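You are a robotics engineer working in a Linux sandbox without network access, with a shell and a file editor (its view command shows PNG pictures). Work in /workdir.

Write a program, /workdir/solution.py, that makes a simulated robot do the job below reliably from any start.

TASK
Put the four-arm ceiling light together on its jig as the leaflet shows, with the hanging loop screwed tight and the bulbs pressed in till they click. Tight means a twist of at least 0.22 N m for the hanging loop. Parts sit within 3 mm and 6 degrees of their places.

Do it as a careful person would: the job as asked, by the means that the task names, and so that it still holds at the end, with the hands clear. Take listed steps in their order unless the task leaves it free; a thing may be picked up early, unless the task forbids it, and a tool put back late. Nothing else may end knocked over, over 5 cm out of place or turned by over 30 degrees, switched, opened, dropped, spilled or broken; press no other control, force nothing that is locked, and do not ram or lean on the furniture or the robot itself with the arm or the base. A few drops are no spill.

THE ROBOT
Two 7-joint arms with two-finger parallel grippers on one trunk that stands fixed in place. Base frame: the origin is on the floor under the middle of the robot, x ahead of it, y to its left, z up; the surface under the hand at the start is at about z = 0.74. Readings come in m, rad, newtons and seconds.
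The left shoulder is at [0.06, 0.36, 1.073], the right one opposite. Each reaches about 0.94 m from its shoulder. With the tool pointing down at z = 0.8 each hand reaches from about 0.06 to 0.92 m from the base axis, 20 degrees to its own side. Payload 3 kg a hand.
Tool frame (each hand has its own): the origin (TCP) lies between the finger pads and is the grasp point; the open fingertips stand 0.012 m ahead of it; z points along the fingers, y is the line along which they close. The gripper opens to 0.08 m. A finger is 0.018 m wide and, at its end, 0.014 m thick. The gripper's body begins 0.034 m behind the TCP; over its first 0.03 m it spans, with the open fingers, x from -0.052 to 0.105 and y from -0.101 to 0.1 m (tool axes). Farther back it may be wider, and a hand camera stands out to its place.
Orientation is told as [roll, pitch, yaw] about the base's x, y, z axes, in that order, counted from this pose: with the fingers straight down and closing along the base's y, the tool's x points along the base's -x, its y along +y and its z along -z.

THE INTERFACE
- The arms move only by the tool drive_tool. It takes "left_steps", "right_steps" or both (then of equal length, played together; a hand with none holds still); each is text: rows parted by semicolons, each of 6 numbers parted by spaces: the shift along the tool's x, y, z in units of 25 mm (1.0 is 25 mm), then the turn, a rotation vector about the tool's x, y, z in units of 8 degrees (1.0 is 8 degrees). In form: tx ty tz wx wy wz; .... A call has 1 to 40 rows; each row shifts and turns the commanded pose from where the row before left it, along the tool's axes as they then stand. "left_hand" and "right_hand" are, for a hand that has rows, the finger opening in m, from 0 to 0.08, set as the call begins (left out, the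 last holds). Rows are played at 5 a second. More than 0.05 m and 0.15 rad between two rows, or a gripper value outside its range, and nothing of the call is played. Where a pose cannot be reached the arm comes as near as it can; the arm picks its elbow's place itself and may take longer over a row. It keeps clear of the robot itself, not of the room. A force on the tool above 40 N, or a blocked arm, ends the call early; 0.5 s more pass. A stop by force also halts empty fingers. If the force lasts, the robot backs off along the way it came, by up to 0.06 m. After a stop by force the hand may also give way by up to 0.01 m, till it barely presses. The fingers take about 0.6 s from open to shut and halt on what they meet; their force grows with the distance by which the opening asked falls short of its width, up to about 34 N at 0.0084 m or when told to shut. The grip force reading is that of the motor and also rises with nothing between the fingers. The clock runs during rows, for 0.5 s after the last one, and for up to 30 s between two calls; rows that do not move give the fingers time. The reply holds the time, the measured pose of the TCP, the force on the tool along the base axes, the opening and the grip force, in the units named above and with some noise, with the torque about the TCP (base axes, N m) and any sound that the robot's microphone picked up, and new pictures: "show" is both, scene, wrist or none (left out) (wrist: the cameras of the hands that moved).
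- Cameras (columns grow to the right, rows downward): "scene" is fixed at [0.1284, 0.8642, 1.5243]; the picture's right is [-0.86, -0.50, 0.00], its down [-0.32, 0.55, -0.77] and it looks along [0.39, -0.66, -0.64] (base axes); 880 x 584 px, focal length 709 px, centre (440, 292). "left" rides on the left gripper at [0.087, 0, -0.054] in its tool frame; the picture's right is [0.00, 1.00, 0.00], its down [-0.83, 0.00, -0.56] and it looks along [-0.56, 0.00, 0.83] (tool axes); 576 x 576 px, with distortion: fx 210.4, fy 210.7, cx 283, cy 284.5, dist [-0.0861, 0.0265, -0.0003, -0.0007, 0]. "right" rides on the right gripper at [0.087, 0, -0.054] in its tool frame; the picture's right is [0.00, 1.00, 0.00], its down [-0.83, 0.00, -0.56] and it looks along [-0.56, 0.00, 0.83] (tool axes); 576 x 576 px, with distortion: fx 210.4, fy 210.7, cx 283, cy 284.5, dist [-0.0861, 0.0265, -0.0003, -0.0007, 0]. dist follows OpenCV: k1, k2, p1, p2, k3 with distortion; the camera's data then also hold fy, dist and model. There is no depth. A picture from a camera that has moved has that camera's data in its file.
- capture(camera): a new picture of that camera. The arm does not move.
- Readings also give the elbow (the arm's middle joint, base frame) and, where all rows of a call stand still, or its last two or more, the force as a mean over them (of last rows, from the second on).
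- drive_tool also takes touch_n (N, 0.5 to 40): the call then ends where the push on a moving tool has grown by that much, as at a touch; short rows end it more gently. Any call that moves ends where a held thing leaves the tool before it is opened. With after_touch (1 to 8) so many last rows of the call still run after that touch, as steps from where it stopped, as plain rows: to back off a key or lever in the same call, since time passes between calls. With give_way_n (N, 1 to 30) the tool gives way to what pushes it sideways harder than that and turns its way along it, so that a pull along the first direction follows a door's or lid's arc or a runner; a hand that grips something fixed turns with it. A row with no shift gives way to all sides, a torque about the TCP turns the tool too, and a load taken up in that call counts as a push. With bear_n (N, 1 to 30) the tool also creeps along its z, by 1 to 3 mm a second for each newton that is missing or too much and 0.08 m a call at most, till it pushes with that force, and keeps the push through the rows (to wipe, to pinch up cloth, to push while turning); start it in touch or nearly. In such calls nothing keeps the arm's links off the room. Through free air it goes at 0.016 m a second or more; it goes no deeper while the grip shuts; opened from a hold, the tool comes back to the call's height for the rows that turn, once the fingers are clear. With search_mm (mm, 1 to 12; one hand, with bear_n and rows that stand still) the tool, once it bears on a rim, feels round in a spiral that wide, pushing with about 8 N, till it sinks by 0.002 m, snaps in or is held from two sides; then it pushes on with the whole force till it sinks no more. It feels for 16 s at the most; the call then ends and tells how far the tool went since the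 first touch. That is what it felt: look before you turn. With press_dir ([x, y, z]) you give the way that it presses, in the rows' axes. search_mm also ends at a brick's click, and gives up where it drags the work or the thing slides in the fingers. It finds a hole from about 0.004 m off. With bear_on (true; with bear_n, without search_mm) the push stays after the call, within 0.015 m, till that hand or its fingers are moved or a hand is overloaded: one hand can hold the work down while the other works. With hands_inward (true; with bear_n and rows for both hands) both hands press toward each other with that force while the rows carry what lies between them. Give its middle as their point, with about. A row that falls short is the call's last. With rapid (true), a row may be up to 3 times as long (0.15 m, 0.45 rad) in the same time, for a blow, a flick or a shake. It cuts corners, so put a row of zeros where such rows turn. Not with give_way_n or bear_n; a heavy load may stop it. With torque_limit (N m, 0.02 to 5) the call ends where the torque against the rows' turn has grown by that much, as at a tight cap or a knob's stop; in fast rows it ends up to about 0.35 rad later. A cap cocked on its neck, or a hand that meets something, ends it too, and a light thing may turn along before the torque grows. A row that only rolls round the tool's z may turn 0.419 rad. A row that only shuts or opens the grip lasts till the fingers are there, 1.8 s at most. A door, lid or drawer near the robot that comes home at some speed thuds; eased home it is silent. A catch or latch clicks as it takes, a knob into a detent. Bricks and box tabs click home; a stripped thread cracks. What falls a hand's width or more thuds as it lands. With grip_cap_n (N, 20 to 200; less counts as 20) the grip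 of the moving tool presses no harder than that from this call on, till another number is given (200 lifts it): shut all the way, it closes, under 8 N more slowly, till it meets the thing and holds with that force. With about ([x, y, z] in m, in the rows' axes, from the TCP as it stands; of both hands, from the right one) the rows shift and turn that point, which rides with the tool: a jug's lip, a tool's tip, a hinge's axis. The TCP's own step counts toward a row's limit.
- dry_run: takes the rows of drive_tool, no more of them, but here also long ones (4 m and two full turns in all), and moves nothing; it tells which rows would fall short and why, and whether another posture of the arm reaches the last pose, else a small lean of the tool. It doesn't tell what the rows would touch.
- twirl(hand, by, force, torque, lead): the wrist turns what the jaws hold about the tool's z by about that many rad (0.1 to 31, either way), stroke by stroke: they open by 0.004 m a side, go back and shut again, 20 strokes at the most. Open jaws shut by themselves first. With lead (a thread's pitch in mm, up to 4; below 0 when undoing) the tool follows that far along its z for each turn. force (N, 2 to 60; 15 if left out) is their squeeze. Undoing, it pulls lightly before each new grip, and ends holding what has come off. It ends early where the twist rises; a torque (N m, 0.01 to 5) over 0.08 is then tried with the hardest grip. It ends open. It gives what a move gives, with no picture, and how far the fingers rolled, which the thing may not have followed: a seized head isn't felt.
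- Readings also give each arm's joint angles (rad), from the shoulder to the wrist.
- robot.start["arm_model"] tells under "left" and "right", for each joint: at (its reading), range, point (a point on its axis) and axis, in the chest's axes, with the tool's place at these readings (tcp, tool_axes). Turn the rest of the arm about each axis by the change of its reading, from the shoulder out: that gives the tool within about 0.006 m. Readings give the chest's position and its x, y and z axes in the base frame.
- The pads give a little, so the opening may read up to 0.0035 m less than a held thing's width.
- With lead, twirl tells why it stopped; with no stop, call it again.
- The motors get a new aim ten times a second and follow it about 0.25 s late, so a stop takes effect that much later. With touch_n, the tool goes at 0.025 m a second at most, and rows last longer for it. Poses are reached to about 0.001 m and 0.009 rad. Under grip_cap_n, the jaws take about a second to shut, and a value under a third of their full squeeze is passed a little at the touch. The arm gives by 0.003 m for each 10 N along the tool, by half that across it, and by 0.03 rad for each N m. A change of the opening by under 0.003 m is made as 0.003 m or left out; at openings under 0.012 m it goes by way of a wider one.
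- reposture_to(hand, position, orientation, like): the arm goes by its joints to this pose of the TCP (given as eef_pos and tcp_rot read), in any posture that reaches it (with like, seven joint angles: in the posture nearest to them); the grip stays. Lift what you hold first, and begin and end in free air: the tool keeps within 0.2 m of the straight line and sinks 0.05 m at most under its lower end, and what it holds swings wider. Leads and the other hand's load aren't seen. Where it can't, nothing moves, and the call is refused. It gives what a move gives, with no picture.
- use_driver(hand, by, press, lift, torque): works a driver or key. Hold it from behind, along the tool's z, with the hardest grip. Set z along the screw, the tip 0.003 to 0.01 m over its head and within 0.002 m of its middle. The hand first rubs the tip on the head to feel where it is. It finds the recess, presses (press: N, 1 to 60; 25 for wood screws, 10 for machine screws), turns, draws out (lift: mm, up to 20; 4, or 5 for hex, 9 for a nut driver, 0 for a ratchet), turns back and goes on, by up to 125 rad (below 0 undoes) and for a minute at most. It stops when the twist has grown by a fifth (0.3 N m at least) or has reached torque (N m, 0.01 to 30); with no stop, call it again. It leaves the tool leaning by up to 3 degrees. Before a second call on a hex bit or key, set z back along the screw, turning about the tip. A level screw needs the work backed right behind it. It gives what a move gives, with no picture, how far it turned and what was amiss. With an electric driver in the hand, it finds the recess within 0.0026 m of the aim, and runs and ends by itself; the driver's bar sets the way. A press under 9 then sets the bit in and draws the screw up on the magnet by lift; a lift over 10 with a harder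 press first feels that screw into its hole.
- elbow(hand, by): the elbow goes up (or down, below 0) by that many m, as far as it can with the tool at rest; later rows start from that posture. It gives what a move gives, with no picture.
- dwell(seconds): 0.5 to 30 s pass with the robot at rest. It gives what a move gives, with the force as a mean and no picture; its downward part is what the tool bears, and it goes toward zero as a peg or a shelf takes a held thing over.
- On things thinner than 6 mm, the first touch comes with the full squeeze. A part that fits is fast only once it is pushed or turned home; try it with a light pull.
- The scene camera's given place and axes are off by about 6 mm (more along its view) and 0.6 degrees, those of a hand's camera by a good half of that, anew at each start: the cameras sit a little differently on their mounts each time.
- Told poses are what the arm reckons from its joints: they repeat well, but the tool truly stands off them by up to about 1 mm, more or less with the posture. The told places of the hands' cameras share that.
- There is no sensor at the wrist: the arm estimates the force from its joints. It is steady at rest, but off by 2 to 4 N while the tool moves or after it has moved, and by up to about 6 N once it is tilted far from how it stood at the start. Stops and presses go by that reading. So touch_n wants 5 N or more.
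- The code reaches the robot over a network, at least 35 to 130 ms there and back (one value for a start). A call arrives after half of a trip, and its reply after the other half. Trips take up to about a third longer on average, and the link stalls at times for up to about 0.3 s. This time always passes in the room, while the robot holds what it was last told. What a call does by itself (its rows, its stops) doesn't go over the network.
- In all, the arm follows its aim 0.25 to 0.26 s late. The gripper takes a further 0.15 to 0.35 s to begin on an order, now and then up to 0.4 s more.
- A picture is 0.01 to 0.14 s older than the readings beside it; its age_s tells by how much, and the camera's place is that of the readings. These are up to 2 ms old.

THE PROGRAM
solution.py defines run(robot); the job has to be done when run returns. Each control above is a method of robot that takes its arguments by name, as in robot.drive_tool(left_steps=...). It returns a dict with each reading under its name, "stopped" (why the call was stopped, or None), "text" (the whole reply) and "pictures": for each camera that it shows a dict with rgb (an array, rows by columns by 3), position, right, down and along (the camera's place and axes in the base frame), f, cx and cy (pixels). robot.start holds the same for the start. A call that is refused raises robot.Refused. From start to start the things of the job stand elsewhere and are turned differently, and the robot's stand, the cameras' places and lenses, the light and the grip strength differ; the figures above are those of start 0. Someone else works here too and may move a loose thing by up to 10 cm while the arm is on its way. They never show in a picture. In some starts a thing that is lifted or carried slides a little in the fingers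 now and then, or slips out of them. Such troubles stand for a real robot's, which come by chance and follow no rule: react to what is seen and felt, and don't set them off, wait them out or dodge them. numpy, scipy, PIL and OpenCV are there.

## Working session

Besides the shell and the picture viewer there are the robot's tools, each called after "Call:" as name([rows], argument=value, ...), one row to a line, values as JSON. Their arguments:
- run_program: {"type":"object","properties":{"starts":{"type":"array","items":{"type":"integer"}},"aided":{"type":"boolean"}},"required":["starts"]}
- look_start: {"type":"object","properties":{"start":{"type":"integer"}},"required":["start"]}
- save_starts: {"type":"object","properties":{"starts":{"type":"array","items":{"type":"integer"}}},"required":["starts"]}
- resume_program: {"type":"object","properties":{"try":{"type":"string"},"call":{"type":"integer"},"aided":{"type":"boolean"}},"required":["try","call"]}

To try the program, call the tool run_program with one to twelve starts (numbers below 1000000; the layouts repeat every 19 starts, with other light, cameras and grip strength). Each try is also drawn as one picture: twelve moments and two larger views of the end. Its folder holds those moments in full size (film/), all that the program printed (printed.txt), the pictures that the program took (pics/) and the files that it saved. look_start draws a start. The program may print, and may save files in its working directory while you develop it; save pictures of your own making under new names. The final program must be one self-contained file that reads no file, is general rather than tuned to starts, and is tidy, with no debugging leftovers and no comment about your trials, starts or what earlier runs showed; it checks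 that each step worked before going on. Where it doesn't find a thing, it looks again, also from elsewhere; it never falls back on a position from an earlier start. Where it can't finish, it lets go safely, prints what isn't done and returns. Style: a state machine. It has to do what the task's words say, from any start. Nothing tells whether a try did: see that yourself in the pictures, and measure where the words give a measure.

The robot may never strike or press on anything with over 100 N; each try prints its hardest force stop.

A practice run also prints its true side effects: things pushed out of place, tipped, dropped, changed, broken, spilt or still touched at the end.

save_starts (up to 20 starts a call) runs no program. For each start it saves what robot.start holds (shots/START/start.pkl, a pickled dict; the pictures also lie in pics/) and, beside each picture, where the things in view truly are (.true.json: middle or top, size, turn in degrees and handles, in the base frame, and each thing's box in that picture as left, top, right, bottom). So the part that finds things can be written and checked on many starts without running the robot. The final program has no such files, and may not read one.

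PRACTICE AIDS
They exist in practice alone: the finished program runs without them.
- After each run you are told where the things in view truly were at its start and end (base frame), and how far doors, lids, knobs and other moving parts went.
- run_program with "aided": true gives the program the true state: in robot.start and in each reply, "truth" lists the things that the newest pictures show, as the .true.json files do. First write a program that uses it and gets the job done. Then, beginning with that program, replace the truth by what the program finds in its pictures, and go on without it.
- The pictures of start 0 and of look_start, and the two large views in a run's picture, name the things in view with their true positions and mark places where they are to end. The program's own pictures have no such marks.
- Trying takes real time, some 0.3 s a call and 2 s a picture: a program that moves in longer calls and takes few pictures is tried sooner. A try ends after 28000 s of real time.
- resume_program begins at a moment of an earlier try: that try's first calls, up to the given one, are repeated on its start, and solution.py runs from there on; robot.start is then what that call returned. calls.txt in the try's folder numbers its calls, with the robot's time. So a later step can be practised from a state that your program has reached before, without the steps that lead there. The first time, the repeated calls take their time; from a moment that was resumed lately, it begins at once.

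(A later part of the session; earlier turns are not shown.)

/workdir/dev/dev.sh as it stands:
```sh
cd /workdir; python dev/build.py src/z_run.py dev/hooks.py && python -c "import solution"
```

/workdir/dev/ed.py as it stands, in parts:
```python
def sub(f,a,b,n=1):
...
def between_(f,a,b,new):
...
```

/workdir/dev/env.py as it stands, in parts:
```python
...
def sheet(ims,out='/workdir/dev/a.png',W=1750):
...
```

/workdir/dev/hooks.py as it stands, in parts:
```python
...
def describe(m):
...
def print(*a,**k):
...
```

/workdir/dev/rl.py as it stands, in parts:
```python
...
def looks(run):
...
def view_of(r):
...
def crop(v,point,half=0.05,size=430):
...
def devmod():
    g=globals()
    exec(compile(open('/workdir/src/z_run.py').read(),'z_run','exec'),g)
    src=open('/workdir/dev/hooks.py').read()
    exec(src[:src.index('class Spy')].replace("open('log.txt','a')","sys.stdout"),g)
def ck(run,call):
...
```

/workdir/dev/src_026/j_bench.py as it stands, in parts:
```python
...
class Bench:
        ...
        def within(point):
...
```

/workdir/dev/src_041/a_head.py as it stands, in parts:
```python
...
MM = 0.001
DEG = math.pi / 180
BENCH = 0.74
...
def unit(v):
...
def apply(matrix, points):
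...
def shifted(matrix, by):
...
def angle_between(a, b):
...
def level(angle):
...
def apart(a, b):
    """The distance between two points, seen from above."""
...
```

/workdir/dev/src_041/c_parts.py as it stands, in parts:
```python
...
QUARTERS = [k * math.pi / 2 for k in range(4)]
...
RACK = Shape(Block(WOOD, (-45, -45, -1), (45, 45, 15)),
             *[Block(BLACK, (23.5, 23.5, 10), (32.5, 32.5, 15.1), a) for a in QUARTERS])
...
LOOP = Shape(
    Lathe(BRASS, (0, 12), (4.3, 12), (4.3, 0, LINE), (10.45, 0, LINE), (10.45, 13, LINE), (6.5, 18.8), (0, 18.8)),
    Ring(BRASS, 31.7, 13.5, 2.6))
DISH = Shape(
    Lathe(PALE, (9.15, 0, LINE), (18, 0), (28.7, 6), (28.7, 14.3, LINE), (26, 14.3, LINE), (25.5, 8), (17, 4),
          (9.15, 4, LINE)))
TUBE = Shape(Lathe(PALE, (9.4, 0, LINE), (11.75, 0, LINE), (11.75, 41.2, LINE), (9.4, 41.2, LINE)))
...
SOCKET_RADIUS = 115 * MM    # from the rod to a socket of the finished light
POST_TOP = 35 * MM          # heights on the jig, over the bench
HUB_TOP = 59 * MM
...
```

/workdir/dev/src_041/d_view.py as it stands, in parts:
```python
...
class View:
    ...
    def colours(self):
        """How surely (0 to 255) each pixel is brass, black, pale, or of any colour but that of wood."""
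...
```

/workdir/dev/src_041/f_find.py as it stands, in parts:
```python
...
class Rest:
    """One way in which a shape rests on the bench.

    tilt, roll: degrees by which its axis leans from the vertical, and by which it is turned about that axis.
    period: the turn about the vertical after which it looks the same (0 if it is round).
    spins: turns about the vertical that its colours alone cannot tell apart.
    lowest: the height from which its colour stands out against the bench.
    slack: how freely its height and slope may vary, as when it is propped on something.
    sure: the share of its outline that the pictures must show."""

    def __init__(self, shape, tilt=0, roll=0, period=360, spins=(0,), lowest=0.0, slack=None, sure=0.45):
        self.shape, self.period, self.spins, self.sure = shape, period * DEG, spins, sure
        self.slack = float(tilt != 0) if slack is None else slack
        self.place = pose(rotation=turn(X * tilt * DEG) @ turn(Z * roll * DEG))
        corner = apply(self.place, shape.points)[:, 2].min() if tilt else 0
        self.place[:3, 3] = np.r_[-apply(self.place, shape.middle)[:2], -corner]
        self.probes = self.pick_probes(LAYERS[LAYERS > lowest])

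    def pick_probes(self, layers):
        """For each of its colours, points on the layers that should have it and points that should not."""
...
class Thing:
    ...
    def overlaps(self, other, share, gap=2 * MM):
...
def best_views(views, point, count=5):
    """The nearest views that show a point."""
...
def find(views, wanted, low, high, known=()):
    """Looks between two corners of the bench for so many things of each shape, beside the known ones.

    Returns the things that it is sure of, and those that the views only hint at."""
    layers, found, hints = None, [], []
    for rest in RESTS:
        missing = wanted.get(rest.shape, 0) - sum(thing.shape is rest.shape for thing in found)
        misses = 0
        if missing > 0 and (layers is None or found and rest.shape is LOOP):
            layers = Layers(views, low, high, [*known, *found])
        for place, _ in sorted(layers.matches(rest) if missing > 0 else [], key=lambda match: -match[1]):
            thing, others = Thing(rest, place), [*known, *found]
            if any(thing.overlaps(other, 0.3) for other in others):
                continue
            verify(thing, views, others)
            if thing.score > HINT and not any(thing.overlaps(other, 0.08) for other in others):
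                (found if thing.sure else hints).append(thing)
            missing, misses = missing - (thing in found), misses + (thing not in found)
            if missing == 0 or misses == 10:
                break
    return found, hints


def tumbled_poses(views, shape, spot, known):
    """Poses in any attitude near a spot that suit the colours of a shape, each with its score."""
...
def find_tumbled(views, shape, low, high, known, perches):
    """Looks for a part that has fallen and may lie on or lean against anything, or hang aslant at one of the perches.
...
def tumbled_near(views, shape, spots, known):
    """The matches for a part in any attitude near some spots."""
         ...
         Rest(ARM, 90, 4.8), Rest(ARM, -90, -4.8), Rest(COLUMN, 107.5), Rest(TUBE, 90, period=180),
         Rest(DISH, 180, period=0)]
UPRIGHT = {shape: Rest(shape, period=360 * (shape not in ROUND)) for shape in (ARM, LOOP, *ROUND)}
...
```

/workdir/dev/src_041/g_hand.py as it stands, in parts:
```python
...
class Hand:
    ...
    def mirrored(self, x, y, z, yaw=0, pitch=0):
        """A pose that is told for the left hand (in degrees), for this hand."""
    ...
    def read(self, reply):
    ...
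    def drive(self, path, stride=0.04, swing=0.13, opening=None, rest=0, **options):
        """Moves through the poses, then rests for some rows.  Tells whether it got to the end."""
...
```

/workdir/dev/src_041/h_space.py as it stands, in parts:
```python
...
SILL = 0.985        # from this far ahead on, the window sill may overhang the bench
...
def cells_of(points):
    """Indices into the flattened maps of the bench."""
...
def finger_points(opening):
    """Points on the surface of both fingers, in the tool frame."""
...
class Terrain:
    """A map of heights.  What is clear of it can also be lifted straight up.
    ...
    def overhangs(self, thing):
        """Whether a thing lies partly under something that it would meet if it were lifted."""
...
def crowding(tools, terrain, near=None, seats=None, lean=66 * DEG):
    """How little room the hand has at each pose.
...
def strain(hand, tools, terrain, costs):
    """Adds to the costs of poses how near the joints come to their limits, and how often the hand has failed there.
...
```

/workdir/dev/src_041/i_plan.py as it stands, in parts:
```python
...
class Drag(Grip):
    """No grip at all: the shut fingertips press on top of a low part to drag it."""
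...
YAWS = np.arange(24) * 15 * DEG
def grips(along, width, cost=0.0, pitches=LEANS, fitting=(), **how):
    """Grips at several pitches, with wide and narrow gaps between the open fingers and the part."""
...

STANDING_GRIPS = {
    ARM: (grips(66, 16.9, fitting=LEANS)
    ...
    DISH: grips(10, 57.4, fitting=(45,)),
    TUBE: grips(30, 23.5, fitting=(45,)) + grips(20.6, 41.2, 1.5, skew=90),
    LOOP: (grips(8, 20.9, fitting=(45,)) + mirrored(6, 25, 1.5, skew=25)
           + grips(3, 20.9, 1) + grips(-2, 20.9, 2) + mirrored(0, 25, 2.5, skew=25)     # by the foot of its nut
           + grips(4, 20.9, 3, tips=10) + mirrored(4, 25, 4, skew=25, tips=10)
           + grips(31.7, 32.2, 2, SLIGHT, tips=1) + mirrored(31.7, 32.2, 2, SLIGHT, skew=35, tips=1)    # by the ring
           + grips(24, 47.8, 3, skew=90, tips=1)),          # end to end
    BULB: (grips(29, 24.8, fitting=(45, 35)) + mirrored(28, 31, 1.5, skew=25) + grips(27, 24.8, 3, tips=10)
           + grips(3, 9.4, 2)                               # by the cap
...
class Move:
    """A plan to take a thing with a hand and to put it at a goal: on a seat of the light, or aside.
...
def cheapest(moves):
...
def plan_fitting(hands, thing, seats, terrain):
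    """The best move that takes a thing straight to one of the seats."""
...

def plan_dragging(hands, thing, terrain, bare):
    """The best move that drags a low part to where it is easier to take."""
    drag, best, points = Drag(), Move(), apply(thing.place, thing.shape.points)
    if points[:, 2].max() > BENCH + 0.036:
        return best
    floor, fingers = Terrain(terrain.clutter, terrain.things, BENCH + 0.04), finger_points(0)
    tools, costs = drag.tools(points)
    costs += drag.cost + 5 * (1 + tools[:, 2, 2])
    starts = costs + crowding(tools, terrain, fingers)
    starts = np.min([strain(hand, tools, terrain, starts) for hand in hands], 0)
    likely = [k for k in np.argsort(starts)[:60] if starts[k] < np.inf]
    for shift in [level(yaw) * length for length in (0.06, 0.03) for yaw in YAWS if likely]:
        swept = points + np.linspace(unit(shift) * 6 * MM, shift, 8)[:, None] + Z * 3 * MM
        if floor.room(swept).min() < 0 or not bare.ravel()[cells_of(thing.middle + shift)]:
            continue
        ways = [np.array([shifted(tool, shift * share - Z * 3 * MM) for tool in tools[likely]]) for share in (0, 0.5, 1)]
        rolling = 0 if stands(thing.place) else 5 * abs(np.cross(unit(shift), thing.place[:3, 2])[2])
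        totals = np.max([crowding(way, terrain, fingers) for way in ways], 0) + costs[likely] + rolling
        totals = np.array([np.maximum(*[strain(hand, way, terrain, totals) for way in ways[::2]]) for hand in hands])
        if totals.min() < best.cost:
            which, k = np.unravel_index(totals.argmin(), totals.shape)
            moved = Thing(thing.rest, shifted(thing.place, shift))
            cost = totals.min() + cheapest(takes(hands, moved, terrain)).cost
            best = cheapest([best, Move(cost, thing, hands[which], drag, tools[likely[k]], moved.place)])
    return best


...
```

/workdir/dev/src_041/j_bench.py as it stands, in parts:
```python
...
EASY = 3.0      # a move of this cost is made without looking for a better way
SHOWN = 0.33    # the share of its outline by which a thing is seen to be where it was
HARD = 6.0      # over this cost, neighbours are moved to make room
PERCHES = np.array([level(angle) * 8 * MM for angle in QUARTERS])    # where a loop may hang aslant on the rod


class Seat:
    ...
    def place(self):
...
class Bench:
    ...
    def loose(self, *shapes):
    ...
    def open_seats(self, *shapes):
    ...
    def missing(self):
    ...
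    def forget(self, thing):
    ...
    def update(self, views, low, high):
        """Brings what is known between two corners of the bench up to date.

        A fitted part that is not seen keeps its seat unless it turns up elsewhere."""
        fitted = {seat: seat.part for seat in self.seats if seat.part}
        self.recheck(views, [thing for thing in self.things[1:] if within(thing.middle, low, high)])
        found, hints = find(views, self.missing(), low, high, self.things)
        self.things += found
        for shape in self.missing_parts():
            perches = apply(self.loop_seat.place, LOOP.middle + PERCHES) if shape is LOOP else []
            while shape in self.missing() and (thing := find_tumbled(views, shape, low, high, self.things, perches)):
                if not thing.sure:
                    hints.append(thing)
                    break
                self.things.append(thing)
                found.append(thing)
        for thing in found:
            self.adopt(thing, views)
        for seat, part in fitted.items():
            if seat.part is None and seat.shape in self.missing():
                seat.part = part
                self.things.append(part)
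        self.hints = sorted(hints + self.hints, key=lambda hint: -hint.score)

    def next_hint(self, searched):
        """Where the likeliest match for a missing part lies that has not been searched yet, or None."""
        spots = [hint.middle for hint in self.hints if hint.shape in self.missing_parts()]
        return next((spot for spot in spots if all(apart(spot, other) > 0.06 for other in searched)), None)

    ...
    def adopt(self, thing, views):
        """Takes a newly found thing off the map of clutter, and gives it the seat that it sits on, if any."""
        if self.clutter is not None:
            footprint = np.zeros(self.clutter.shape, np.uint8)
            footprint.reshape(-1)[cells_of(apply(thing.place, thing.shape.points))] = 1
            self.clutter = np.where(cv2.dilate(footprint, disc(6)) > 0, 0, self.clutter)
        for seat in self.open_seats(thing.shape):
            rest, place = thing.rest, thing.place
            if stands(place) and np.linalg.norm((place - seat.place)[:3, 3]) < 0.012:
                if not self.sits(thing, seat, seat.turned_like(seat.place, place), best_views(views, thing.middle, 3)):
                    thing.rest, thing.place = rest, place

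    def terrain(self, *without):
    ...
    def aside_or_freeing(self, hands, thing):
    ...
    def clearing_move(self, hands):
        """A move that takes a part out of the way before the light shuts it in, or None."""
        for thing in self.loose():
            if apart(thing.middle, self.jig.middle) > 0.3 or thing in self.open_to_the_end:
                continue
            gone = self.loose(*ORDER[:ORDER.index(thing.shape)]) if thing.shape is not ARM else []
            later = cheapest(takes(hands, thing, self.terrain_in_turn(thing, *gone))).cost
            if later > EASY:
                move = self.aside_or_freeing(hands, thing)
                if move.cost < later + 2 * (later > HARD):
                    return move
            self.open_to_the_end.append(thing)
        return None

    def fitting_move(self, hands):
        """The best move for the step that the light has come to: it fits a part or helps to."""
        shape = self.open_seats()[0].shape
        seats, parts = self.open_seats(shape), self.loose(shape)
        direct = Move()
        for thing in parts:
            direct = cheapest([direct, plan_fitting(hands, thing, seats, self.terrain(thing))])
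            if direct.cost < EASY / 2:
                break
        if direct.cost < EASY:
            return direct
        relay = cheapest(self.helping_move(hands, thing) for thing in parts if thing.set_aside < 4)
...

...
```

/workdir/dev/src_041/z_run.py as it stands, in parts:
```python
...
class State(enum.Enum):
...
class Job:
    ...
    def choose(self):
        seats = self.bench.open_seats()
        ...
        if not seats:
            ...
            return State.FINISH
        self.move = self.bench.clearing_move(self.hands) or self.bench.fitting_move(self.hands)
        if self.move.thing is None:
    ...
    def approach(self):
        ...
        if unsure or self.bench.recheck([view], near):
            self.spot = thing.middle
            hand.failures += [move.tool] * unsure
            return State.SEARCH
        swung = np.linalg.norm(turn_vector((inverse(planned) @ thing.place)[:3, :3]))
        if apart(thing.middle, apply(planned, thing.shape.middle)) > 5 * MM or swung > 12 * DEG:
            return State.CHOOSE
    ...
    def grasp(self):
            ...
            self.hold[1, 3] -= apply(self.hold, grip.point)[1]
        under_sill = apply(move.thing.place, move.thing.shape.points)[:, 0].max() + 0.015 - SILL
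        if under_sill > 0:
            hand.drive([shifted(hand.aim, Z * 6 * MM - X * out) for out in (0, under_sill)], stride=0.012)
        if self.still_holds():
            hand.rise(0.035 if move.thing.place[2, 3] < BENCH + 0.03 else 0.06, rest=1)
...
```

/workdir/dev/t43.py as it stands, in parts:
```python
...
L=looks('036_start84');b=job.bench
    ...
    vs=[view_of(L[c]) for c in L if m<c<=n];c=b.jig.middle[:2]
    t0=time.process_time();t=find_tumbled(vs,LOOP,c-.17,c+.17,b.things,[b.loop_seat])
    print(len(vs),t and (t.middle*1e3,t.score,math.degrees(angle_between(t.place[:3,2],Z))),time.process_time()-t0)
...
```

View /workdir/dev/a.png

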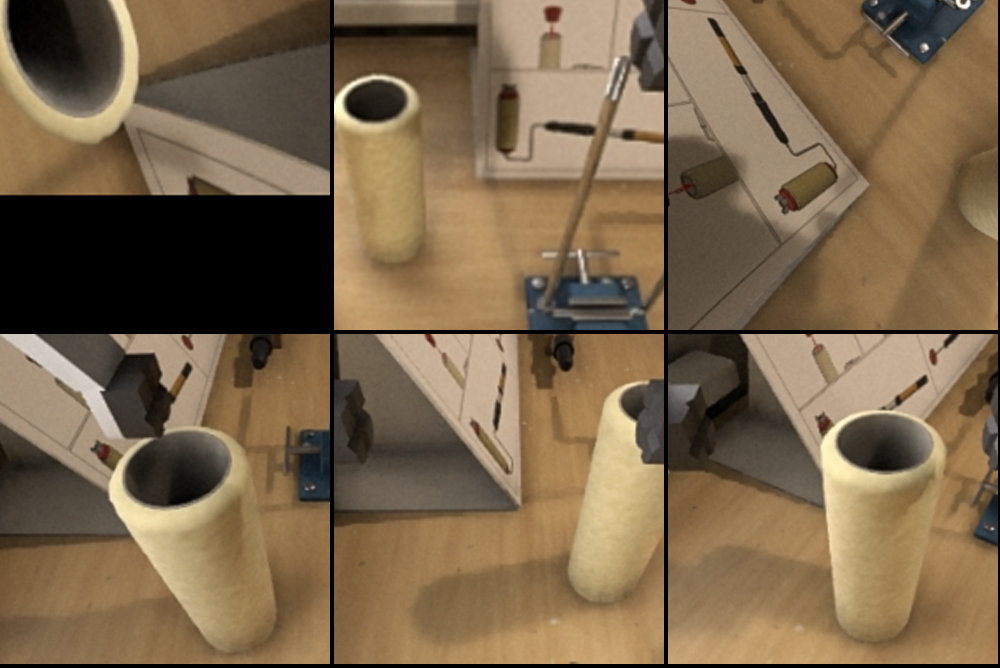

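```bash
cd /workdir && cat > dev/e1.py <<'E'
exec(open('/workdir/dev/ed.py').read())
sub('j_bench.py','''            if later > EASY:
                move = self.aside_or_freeing(hands, thing)
''','''            if later > EASY:
                in_turn = thing.shape is self.open_seats()[0].shape
                move = self.fitting_move(hands, [thing]) if in_turn else self.aside_or_freeing(hands, thing)
''')
sub('j_bench.py','''    def fitting_move(self, hands):
        """The best move for the step that the light has come to: it fits a part or helps to."""
        shape = self.open_seats()[0].shape
        seats, parts = self.open_seats(shape), self.loose(shape)
        direct = Move()
        for thing in parts:
            direct = cheapest([direct, plan_fitting(hands, thing, seats, self.terrain(thing))])
''','''    def fitting_move(self, hands, parts):
        """The best move that fits one of the parts to the light, or helps to."""
        direct = Move()
        for thing in parts:
            direct = cheapest([direct, plan_fitting(hands, thing, self.open_seats(thing.shape), self.terrain(thing))])
''')
sub('z_run.py','self.bench.fitting_move(self.hands)','self.bench.fitting_move(self.hands, self.bench.loose(seats[0].shape))')
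sub('j_bench.py','''            perches = apply(self.loop_seat.place, LOOP.middle + PERCHES) if shape is LOOP else []
            while shape in self.missing() and (thing := find_tumbled(views, shape, low, high, self.things, perches)):
''','''            perches = self.perches(shape)
            while shape in self.missing() and (thing := find_tumbled(views, shape, low, high, self.things, perches)):
''')
sub('j_bench.py','''                self.things.append(thing)
                found.append(thing)
        for thing in found:
            self.adopt(thing, views)
''','''                self.things.append(thing)
        for thing in self.loose():
            if within(thing.middle, low, high):
                self.adopt(thing, views)
''')
sub('j_bench.py','''    def next_hint(self, searched):''','''    def perches(self, shape):
        """Where a part may rest above the bench: on the rack, and a loop aslant on the rod."""
        spots = [apply(rack.place, level(angle + 45 * DEG) * 28 * MM + Z * 28 * MM)
                 for rack in self.things if rack.shape is RACK for angle in QUARTERS]
        return spots + [apply(self.loop_seat.place, LOOP.middle + level(angle) * 8 * MM) for angle in QUARTERS if shape is LOOP]

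    def next_hint(self, searched):''')
sub('j_bench.py','''PERCHES = np.array([level(angle) * 8 * MM for angle in QUARTERS])    # where a loop may hang aslant on the rod
''','')
sub('j_bench.py','"""Takes a newly found thing off','"""Takes a loose part off')
sub('z_run.py','''        self.spot = thing.middle
        self.bench.forget(thing)
        return State.SEARCH

    def push_home''','''        self.spot = thing.middle
        return State.SEARCH

    def push_home''')
sub('i_plan.py','''def plan_dragging(hands, thing, terrain, bare):
    """The best move that drags a low part to where it is easier to take."""
    drag, best, points = Drag(), Move(), apply(thing.place, thing.shape.points)
    if points[:, 2].max() > BENCH + 0.036:
        return best
    floor, fingers = Terrain(terrain.clutter, terrain.things, BENCH + 0.04), finger_points(0)
''','''def free_slides(points, terrain, lengths):
    """The level shifts by which a part with these points can slide without meeting anything."""
    floor = Terrain(terrain.clutter, terrain.things, max(points[:, 2].max() + 4 * MM, BENCH + 0.04))
    slides = [level(yaw) * length for length in lengths for yaw in YAWS]
    return [slide for slide in slides
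            if floor.room(points + np.linspace(unit(slide) * 6 * MM, slide, 8)[:, None] + Z * 3 * MM).min() >= 0]


def way_out(hand, thing, terrain):
    """The shortest level shift that brings a part in the fingers from under the sill or the light; zero if it is free."""
    points = apply(thing.place, thing.shape.points)
    under_sill = points[:, 0].max() + 0.015 - SILL
    if under_sill <= 0 and terrain.overhangs(thing):
        for slide in free_slides(points, terrain, (0.015, 0.03, 0.045, 0.06)):
            tools = np.array([shifted(hand.aim, slide * share + Z * 4 * MM) for share in (0.5, 1)])
            room = strain(hand, tools, terrain, crowding(tools, terrain, finger_points(round(hand.width, 3))))
            if room.max() < np.inf and terrain.room(points[None] + slide + Z * 4 * MM)[0] > 0:
                return slide
    return -X * max(under_sill, 0)


def plan_dragging(hands, thing, terrain, bare):
    """The best move that drags a low part to where it is easier to take."""
    drag, best, points, fingers = Drag(), Move(), apply(thing.place, thing.shape.points), finger_points(0)
    if points[:, 2].max() > BENCH + 0.036:
        return best
''')
sub('i_plan.py','''    for shift in [level(yaw) * length for length in (0.06, 0.03) for yaw in YAWS if likely]:
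        swept = points + np.linspace(unit(shift) * 6 * MM, shift, 8)[:, None] + Z * 3 * MM
        if floor.room(swept).min() < 0 or not bare.ravel()[cells_of(thing.middle + shift)]:
''','''    for shift in free_slides(points, terrain, (0.06, 0.03)) if likely else []:
        if not bare.ravel()[cells_of(thing.middle + shift)]:
''')
sub('z_run.py','''        under_sill = apply(move.thing.place, move.thing.shape.points)[:, 0].max() + 0.015 - SILL
        if under_sill > 0:
            hand.drive([shifted(hand.aim, Z * 6 * MM - X * out) for out in (0, under_sill)], stride=0.012)
''','''        slide = way_out(hand, move.thing, self.terrain())
        if slide.any():
            hand.drive([shifted(hand.aim, Z * 4 * MM + slide * share) for share in (0, 1)], stride=0.006)
''')
sub('i_plan.py','''    TUBE: grips(30, 23.5, fitting=(45,)) + grips(20.6, 41.2, 1.5, skew=90),''','''    TUBE: grips(30, 23.5, fitting=(45,)) + grips(20.6, 41.2, 1.5, skew=90) + propped(30, 23.5),''')
sub('i_plan.py','''+ grips(4, 20.9, 3, tips=10) + mirrored(4, 25, 4, skew=25, tips=10)''','''+ propped(4, 20.9) + mirrored(4, 25, 4, skew=25, tips=10)''')
sub('i_plan.py','''+ grips(27, 24.8, 3, tips=10)''','''+ propped(27, 24.8)''')
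sub('i_plan.py','''STANDING_GRIPS = {''','''def propped(along, width):
    """Grips for a part that lies over a leg of the jig, or on the rack."""
    return grips(along, width, 3, tips=10) + grips(along, width, 4, tips=17)


STANDING_GRIPS = {''')
E
python dev/e1.py && grep -n "def propped" -B6 -A6 src/i_plan.py && sed -i 's/vs,LOOP,c-.17/vs,LOOP,c-.17/' dev/t43.py && cat > dev/t45.py <<'E'
exec(open('/workdir/dev/rl.py').read())
for c in (332,345,380,410):
    job,state,call=ck('042_start106',c);print(state,call)
    b=job.bench;H=job.hands
    t=min(b.loose(DISH),key=lambda t:apart(t.middle,np.array([.565,.087,0])))
    b.open_to_the_end=[x for x in b.open_to_the_end if x is not t]
    m=b.clearing_move(H) or b.fitting_move(H,b.loose(DISH))
    print(describe(m))
    if m.thing is t:
        m.hand.aim=m.tool;m.hand.width=.0555;print('way out',way_out(m.hand,t,b.terrain(t))*1e3)
job,state,call=ck('042_start99',452);L=looks('042_start99');b=job.bench
for m,n in ((437,443),(437,452)):
    vs=[view_of(L[c]) for c in L if m<c<=n];c=np.array([.729,-.262]);t0=time.process_time()
    t=find_tumbled(vs,TUBE,c-.17,c+.17,b.things,b.perches(TUBE));print(t and (t.middle*1e3,t.score),time.process_time()-t0)
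b.things.append(t);print(describe(b.fitting_move(job.hands,[t])))
E
python dev/t45.py; cat src/g_hand.py
```

```text
120-
121-def mirrored(along, width, cost, pitches=LEANS, aside=0, skew=0, square=0, tips=2):
122-    return [grip for sign in (-1, 1)
123-            for grip in grips(along, width, cost, pitches, aside=sign * aside, skew=square + sign * skew, tips=tips)]
124-
125-
126:def propped(along, width):
127-    """Grips for a part that lies over a leg of the jig, or on the rack."""
128-    return grips(along, width, 3, tips=10) + grips(along, width, 4, tips=17)
129-
130-
131-STANDING_GRIPS = {
132-    ARM: (grips(66, 16.9, fitting=LEANS)
State.CHOOSE 332
right DISH [564.7  87.7 766.1] cost 2.5 along 10 aside 0 skew 0 pitch 45 open 71 yaw -246 -> SEAT [ 567.8 -101.2  804. ]
way out [-0. -0. -0.]
State.CHOOSE 345
right DISH [564.7  87.7 766.1] cost 2.5 along 10 aside 0 skew 0 pitch 45 open 71 yaw -246 -> SEAT [ 567.8 -101.2  804. ]
way out [-0. -0. -0.]
State.CHOOSE 380
right DISH [565.1  87.3 766.6] cost 2.8 along 10 aside 0 skew 0 pitch 45 open 71 yaw -247 -> SEAT [ 567.8 -101.2  804. ]
way out [-0. -0. -0.]
State.CHOOSE 410
left DISH [565.1  87.3 766.6] cost 26.7 along 10 aside 0 skew 0 pitch 45 open 71 yaw -247 -> SEAT [730.4  61.5 804. ]
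way out [ 0. 30.  0.]
(array([ 746.5, -287. ,  775.1]), np.float64(0.6170027029495039)) 9.240389725
None 11.258120332999999


# ------------------------------------------------------------------- hands

class Chain:
    """The kinematics of one arm, for many postures at once."""

    def __init__(self, model, chest):
        self.rest, self.limits = np.array(model["at"]), np.array(model["range"])
        self.points, self.axes = np.array(model["point"]) + chest, unit(np.array(model["axis"]))
        self.mirror = -np.sign(self.axes[0, 2])
        self.tool = pose(model["tcp"] + chest, Rotation.from_matrix(np.transpose(model["tool_axes"])).as_matrix())

    def forward(self, angles):
        """Tool poses, and the points and axes of the joints."""
        frames = np.tile(np.eye(4), (len(angles), 1, 1))
        points, axes = [], []
        for point, axis, by in zip(self.points, self.axes, (angles - self.rest).T):
            points.append(frames[:, :3, :3] @ point + frames[:, :3, 3])
            axes.append(frames[:, :3, :3] @ axis)
            joint = np.tile(np.eye(4), (len(angles), 1, 1))
            joint[:, :3, :3] = Rotation.from_rotvec(by[:, None] * axis).as_matrix()
            joint[:, :3, 3] = point - joint[:, :3, :3] @ point
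            frames = frames @ joint
        return frames @ self.tool, np.stack(points, 1), np.stack(axes, 1)

    def solve(self, tools):
        """Postures with the elbow up for tool poses, and how far each stays from the joints' limits."""
        tools = np.reshape(tools, (-1, 4, 4))
        wrists = tools[:, :3, 3] - 0.2 * tools[:, :3, 2] - self.points[0]
        angles = np.tile([0.0, 0.4, 0.0, 2.0, 0.0, 0.9, 0.0], (len(tools), 1))
        angles[:, 0] = -self.mirror * np.arctan2(wrists[:, 1], wrists[:, 0])
        angles[:, 6] = angles[:, 0] + self.mirror * np.arctan2(-tools[:, 0, 1], tools[:, 1, 1])
        for _ in range(22):
            reached, points, axes = self.forward(angles)
            turning = Rotation.from_matrix(tools[:, :3, :3] @ reached[:, :3, :3].transpose(0, 2, 1)).as_rotvec()
            error = np.c_[tools[:, :3, 3] - reached[:, :3, 3], 0.3 * turning]
            slopes = np.concatenate([np.cross(axes, reached[:, None, :3, 3] - points), 0.3 * axes], 2)
            slopes[:, 2] = 0
            step = np.linalg.solve(slopes @ slopes.transpose(0, 2, 1) + 2e-4 * np.eye(7), slopes @ error[..., None])
            angles += np.clip(step[..., 0], -0.4, 0.4)
            angles[:, :6] = np.clip(angles[:, :6], *self.limits[:6].T)
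        middle = self.limits[6].mean()
        angles[:, 6] = middle + wrap(angles[:, 6] - middle)
        leeway = np.minimum(angles - self.limits[:, 0], self.limits[:, 1] - angles)
        leeway[:, [3, 5]] = np.minimum(leeway[:, [3, 5]], angles[:, [3, 5]] - [0.5, 0.1])    # straight elbow, wrist
        return angles, np.where(np.linalg.norm(error, axis=1) < MM, leeway.min(1), -1.0)


def between(start, end, share):
    swing = turn_vector(end[:3, :3] @ start[:3, :3].T)
    return pose(start[:3, 3] + share * (end[:3, 3] - start[:3, 3]), turn(share * swing) @ start[:3, :3])


def stepped(path, stride, swing):
    """The poses along a path, no farther apart than stride and swing."""
    poses = [path[0]]
    for start, end in zip(path, path[1:]):
        change = inverse(start) @ end
        count = max(np.linalg.norm(change[:3, 3]) / stride, np.linalg.norm(turn_vector(change[:3, :3])) / swing)
        count = max(1, math.ceil(count - 1e-6))
        poses += [between(start, end, (k + 1) / count) for k in range(count)]
    return poses


def nearest_on(poses, tool):
    """The pose of a path that lies nearest to the tool."""
    fine = stepped(poses, 0.2 * MM, 1.0)
    return min(fine, key=lambda each: np.linalg.norm((each - tool)[:3, 3]))


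def rows_of(poses):
    changes = [inverse(start) @ end for start, end in zip(poses, poses[1:])]
    rows = [np.r_[c[:3, 3] / (25 * MM), turn_vector(c[:3, :3]) / (8 * DEG)] for c in changes]
    return "; ".join(" ".join(f"{value:.5f}" for value in row) for row in rows)


class Hand:
    """One arm with its gripper and camera."""

    def __init__(self, robot, side):
        self.robot, self.side = robot, side
        self.chain = Chain(robot.start["arm_model"][side], np.array(robot.start["chest position"]))
        self.mount = np.eye(4)
        self.heard_click = False
        self.failures = []      # poses at which it tried in vain to take or place something
        self.way_back = []      # its last route, from the end to the start
        self.outward = 1 if side == "left" else -1
        self.parking = self.mirrored(0.30, 0.60, 1.15)
        self.read(robot.start)
        self.aim = self.tool

    def mirrored(self, x, y, z, yaw=0, pitch=0):
        """A pose that is told for the left hand (in degrees), for this hand."""
        return pose([x, y * self.outward, z], tool_rotation(yaw * DEG * self.outward, pitch * DEG))

    @property
    def parked(self):
        return apart(self.tool[:3, 3], self.parking[:3, 3]) < 0.03

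    @property
    def twisted(self):
        """Whether the shoulder has swung over, which soon brings its joints to their ends."""
        return abs(self.angles[2]) > 1.7

    def read(self, reply):
        def reading(name):
            return np.array(reply[f"{self.side}_{name}"], float)

        roll, pitch, yaw = reading("tcp_rot")
        self.tool = pose(reading("eef_pos"), tool_rotation(yaw, pitch, roll))
        self.angles, self.width = reading("joint angles"), float(reading("width"))
        self.force = reading("mean force" if f"{self.side}_mean force" in reply else "wrist_force")
        self.torque = reading("torque")
        self.reply = reply
        self.heard_click = self.heard_click or "heard: snap" in reply["text"]
        self.stopped = reply["stopped"] or ("out of reach" if "hand out of reach" in reply["text"] else "")
        return reply

    def drive(self, path, stride=0.04, swing=0.13, opening=None, rest=0, **options):
        """Moves through the poses, then rests for some rows.  Tells whether it got to the end."""
        poses = stepped([self.aim, *path], stride, swing)
        poses += poses[-1:] * rest
        if opening is not None:
            options[f"{self.side}_hand"] = float(np.clip(opening, 0, 0.08))
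        for first in range(0, len(poses) - 1, 40):
            self.read(self.robot.drive_tool(**{f"{self.side}_steps": rows_of(poses[first:first + 41])}, **options))
            if self.stopped:
                self.aim = nearest_on(poses, self.tool) if "on the row's line" in self.stopped else self.tool
                return False
        self.aim = poses[-1]
        return True

    def rise(self, by, **options):
        return self.drive([shifted(self.aim, Z * by)], stride=0.012, **options)

    def lower(self, tool, touch=7):
        """Goes slowly to a pose, or till it touches something.  Tells how far above the pose it is."""
        near = between(tool, self.aim, min(8 * MM / max(np.linalg.norm((tool - self.aim)[:3, 3]), MM), 1))
        self.drive(stepped([near, tool], 1.6 * MM, 0.13), stride=0.004, rest=1, touch_n=touch)
        return self.tool[2, 3] - tool[2, 3]

    def grip(self, opening):
        self.drive([], rest=1, opening=opening)

    def spin(self, angle, swing, **options):
        """Turns about the tool's own axis."""
        return self.drive([self.aim @ pose(rotation=turn(Z * angle * k / 3)) for k in (1, 2, 3)], swing=swing, **options)

    def straighten(self):
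        """Takes up the usual posture, if the arm has left it.  The hand must be in free air."""
        (angles,), (leeway,) = self.chain.solve([self.tool])
        if leeway > 0 and np.abs(angles - self.angles).max() > 0.6:
            try:
                self.read(self.robot.reposture_to(hand=self.side, position=self.tool[:3, 3].tolist(), like=angles.tolist(),
                                                  orientation=list(self.reply[f"{self.side}_tcp_rot"])))
            except self.robot.Refused:
                return
            self.aim = self.tool

    def settle(self):
        """Corrects the reckoned aim by where the tool has come to rest in free air."""
        self.aim = pose(self.tool[:3, 3], between(self.aim, self.tool, 0.4)[:3, :3])

    def look(self):
        self.drive([], rest=2, show="wrist")
        self.settle()
        return View(self.reply["pictures"][self.side], self.tool, self.width, self.mount)Traceback (most recent call last):
  File "/workdir/dev/t45.py", line 15, in <module>
    b.things.append(t);print(describe(b.fitting_move(job.hands,[t])))
                                      ~~~~~~~~~~~~~~^^^^^^^^^^^^^^^
  File "/workdir/src/j_bench.py", line 209, in fitting_move
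    direct = cheapest([direct, plan_fitting(hands, thing, self.open_seats(thing.shape), self.terrain(thing))])
                                                                          ^^^^^^^^^^^
AttributeError: 'NoneType' object has no attribute 'shape'
```

```bash
cd /workdir && cat > dev/t46.py <<'E'
exec(open('/workdir/dev/rl.py').read())
job,state,call=ck('042_start99',452);L=looks('042_start99');b=job.bench
p=np.array([.747,-.286,.775])
for m,n in ((437,443),(437,452),(466,504)):
    vs=[view_of(L[c]) for c in L if m<c<=n]
    ms=[]
    for spot in b.perches(TUBE):
        ms+=tumbled_poses(best_views(vs,spot,6),TUBE,spot,b.things)
    ms.sort(key=lambda m:-m[1])
    print([(round(s,2),int(np.linalg.norm(apply(q,TUBE.middle)-p)*1e3),int(math.degrees(math.acos(abs(q[2,2]))))) for q,s in ms[:14]])
    f=tumbled_near(vs,TUBE,b.perches(TUBE),b.things)
    print(len(vs),[(t.middle*1e3,round(t.score,2),round(math.degrees(angle_between(t.place[:3,2],Z)))) for t in f])
vs=[view_of(L[c]) for c in L if 437<c<=452]
ims=[crop(v,p,.07,300) for v in vs[:3]]
for v in vs[:3]:
    v.rgb=np.repeat(v.colours[...,2:3],3,2).copy();ims.append(crop(v,p,.07,300))
sheet(ims,W=920)
E
python dev/t46.py
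```

```text
[(np.float64(0.52), 17, 33), (np.float64(0.52), 17, 32), (np.float64(0.51), 13, 42), (np.float64(0.51), 15, 31), (np.float64(0.51), 10, 36), (np.float64(0.51), 12, 38), (np.float64(0.51), 16, 31), (np.float64(0.51), 14, 37), (np.float64(0.51), 9, 35), (np.float64(0.5), 12, 33), (np.float64(0.5), 13, 28), (np.float64(0.5), 17, 34), (np.float64(0.5), 11, 45), (np.float64(0.5), 12, 36)]
3 [(array([ 758.9, -290.6,  783.5]), np.float64(0.33), 41), (array([ 746.5, -287. ,  775.1]), np.float64(0.62), 1)]
[(np.float64(0.46), 13, 45), (np.float64(0.44), 16, 22), (np.float64(0.44), 14, 47), (np.float64(0.43), 17, 23), (np.float64(0.43), 15, 33), (np.float64(0.43), 17, 34), (np.float64(0.43), 16, 36), (np.float64(0.42), 12, 32), (np.float64(0.42), 14, 44), (np.float64(0.41), 17, 36), (np.float64(0.41), 14, 25), (np.float64(0.41), 14, 25), (np.float64(0.41), 16, 33), (np.float64(0.41), 14, 33)]
6 []
[(np.float64(0.53), 17, 9), (np.float64(0.53), 18, 8), (np.float64(0.53), 14, 18), (np.float64(0.53), 15, 12), (np.float64(0.53), 15, 11), (np.float64(0.52), 17, 15), (np.float64(0.52), 17, 13), (np.float64(0.52), 17, 10), (np.float64(0.52), 20, 13), (np.float64(0.52), 17, 16), (np.float64(0.51), 17, 12), (np.float64(0.51), 17, 14), (np.float64(0.51), 16, 14), (np.float64(0.51), 18, 13)]
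16 []
```

View /workdir/dev/a.png

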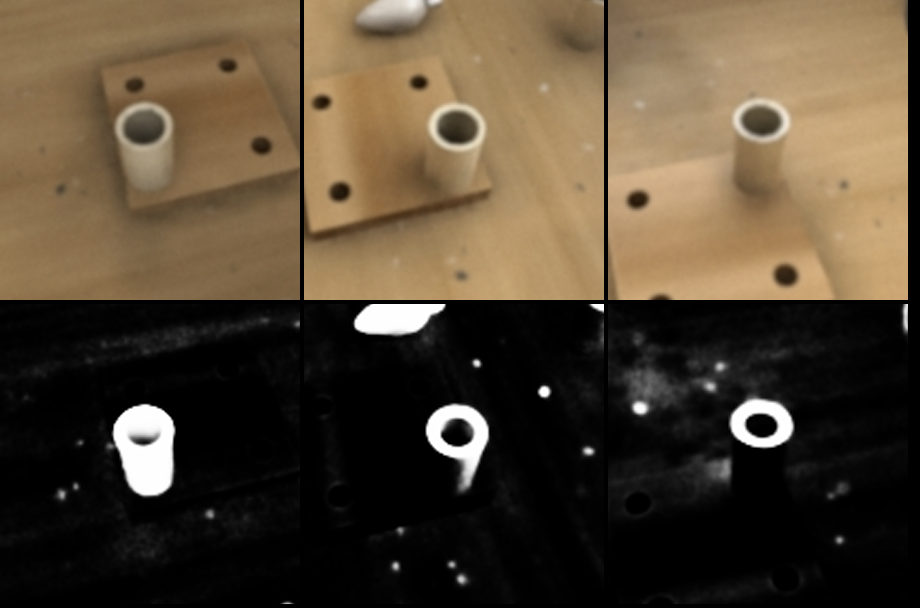

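```bash
cd /workdir && cat > dev/e1.py <<'E'
exec(open('/workdir/dev/ed.py').read())
between_('j_bench.py','    def perches(self, shape):','    def next_hint(self','')
sub('j_bench.py','perches = self.perches(shape)','perches = apply(self.loop_seat.place, LOOP.middle + PERCHES) if shape is LOOP else []')
sub('j_bench.py','''to make room
''','''to make room
PERCHES = np.array([level(angle) * 8 * MM for angle in QUARTERS])    # where a loop may hang aslant on the rod
''')
sub('f_find.py','''    sure: the share of its outline that the pictures must show."""

    def __init__(self, shape, tilt=0, roll=0, period=360, spins=(0,), lowest=0.0, slack=None, sure=0.45):''','''    sure: the share of its outline that the pictures must show.
    raised: the height of what it stands on."""

    def __init__(self, shape, tilt=0, roll=0, period=360, spins=(0,), lowest=0.0, slack=None, sure=0.45, raised=0.0):''')
sub('f_find.py','shape.middle)[:2], -corner]','shape.middle)[:2], raised - corner]')
sub('f_find.py','''         Rest(DISH, 180, period=0)]''','''         Rest(DISH, 180, period=0), Rest(TUBE, period=0, lowest=50 * MM, slack=1.5, raised=RACK_TOP)]''')
sub('f_find.py','not any(thing.overlaps(other, 0.08) for other in others)','not any(thing.overlaps(other, 0.08) for other in others if other.shape is not RACK)')
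sub('c_parts.py','''POST_TOP = 35''','''RACK_TOP = 15 * MM
POST_TOP = 35''')
E
python dev/e1.py && grep -n "next_hint" -B4 src/j_bench.py | head; cat > dev/t46.py <<'E'
exec(open('/workdir/dev/rl.py').read())
L=looks('042_start99')
for m,n in ((437,443),(437,452),(466,504)):
    job,state,call=ck('042_start99',452);b=job.bench
    vs=[view_of(L[c]) for c in L if m<c<=n];c=np.array([.729,-.262]);t0=time.process_time()
    f,h=find(vs,b.missing(),c-.17,c+.17,b.things)
    print([(t.middle*1e3,t.score) for t in f],[(t.middle*1e3,t.score) for t in h],time.process_time()-t0)
b.things+=f;print(describe(b.fitting_move(job.hands,f)))
E
python dev/t46.py
```

```text
122-                seat.part = part
123-                self.things.append(part)
124-        self.hints = sorted(hints + self.hints, key=lambda hint: -hint.score)
125-
126:    def next_hint(self, searched):
[(array([ 746.6, -287. ,  774.8]), np.float64(0.6266129125146965))] [] 0.6795009630000002
[(array([ 746.6, -287. ,  774.8]), np.float64(0.6154799807600477))] [] 1.030182302
[(array([ 746.8, -287.1,  777.2]), np.float64(0.543506019832584))] [] 1.9496855269999998
right TUBE [ 746.8 -287.1  777.2] cost 0.4 along 34 aside 0 skew 0 pitch 0 open 38 yaw -60 -> SEAT [568.3 212.5 808. ]
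```

```bash
cd /workdir && echo '{}' > dev/faults.txt && echo 042_start106 > dev/resume.txt && sh dev/dev.sh && ls runs/042_start106/ck | grep -E '^(410|332)_'; tail -25 dev/hooks.py
```

```text
2766 lines
332_998.3.ck
410_1202.2.ck
_find=find
def find(views,wanted,low,high,known=()):
    r=_find(views,wanted,low,high,known)
    for t in r[1][:4]:log('    hint',SN[t.shape],t.middle*1e3,round(t.score,2))
    for t in r[0] if len(known)>1 else []:log('NOTE found',SN[t.shape],t.middle*1e3,round(t.score,2),vs_truth(t.shape,t.place))
    return r
_print=print
def print(*a,**k):
    if 'file' not in k:log('PRINT',*a)
    _print(*a,**k)
def run(robot):
    cv2.setNumThreads(1);robot=DEV['robot']=Spy(robot);DEV['t']=robot.start['time']
    if robot.start['time']>0:
        import glob
        folder=open('/workdir/dev/resume.txt').read().split()[0]
        f,=glob.glob(f"/workdir/runs/{folder}*/ck/*_{robot.start['time']:.1f}.ck")
        job,state,DEV['call']=load(open(f,'rb').read(),robot)
        robot.start['arm_model']=pickle.load(open('/workdir/shots/0/start.pkl','rb'))['arm_model']
        for k,v in Job(robot).__dict__.items():job.__dict__.setdefault(k,v)
        job.bench.__dict__.setdefault('hints',[])
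        for t in job.bench.things:
            if t.rest in TUMBLED.values():t.place=right_way_up(t.shape,t.place)
        job.run(state)
    else:Job(robot).run()
    log('END real %.0f cpu %.0f mem %d'%(time.time()-DEV['t0'],time.process_time(),resource.getrusage(0).ru_maxrss/1024))
```

Call:
resume_program(try="042_start106", call=410, aided=true)

```text
start 106: the program ran to its end; ended at 2140 s after 289 calls; force stops 0; side effects: none; picture: runs/043_start106/film.png
truly, at the start (base frame, m): light arm middle [0.738, 0.386, 0.777], turned -128.0 degrees; glass dish middle [0.522, 0.085, 0.747], turned -65.0 degrees; candle tube middle [0.563, -0.34, 0.76], turned -67.0 degrees; light arm middle [0.471, 0.187, 0.777], turned -15.0 degrees; glass dish middle [0.631, -0.202, 0.747], turned 159.0 degrees; candle tube middle [0.734, -0.19, 0.76], turned -66.0 degrees; light arm middle [0.638, 0.41, 0.777], turned -85.0 degrees; glass dish middle [0.538, -0.06, 0.747], turned -12.0 degrees; candle tube middle [0.622, -0.334, 0.76], turned 75.0 degrees; light arm middle [0.946, 0.213, 0.777], turned 178.0 degrees; glass dish middle [0.642, -0.103, 0.747], turned 170.0 degrees; candle tube middle [0.511, -0.364, 0.76], turned -78.0 degrees; brass column middle [0.657, 0.228, 0.783], turned 64.0 degrees; candle bulb middle [0.447, -0.139, 0.752], turned 175.0 degrees; candle bulb middle [0.555, -0.187, 0.752], turned 6.0 degrees; candle bulb middle [0.659, -0.483, 0.752], turned -133.0 degrees
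truly, at the end (base frame, m): light arm middle [0.7, 0.03, 0.812], turned 45.0 degrees; glass dish middle [0.57, -0.1, 0.811], turned 97.0 degrees; candle tube middle [0.57, -0.101, 0.829], turned -126.0 degrees; light arm middle [0.7, -0.07, 0.812], turned -45.0 degrees; glass dish middle [0.57, 0.062, 0.811], turned -105.0 degrees; candle tube middle [0.731, 0.061, 0.829], turned -32.0 degrees; light arm middle [0.6, -0.07, 0.812], turned -135.0 degrees; glass dish middle [0.731, 0.061, 0.811], turned 118.0 degrees; candle tube middle [0.732, -0.101, 0.829], turned 31.0 degrees; light arm middle [0.6, 0.03, 0.812], turned 135.0 degrees; glass dish middle [0.732, -0.101, 0.811], turned -119.0 degrees; candle tube middle [0.57, 0.062, 0.829], turned 13.0 degrees; brass column middle [0.65, -0.02, 0.841], turned 19.0 degrees; candle bulb middle [0.731, 0.061, 0.868], turned 75.0 degrees; candle bulb middle [0.569, -0.101, 0.868], turned -75.0 degrees; candle bulb middle [0.731, -0.101, 0.868], turned 14.0 degrees
The light is put together.
```

```bash
cd /workdir && rm -rf dev/src_043 && cp -r src dev/src_043 && echo 'dict(ARM=.25,COLUMN=.4,LOOP=.5,DISH=.25,TUBE=.3,BULB=.3,seed=44,early=.85)' > dev/faults.txt && sh dev/dev.sh
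```

```text
2766 lines
```

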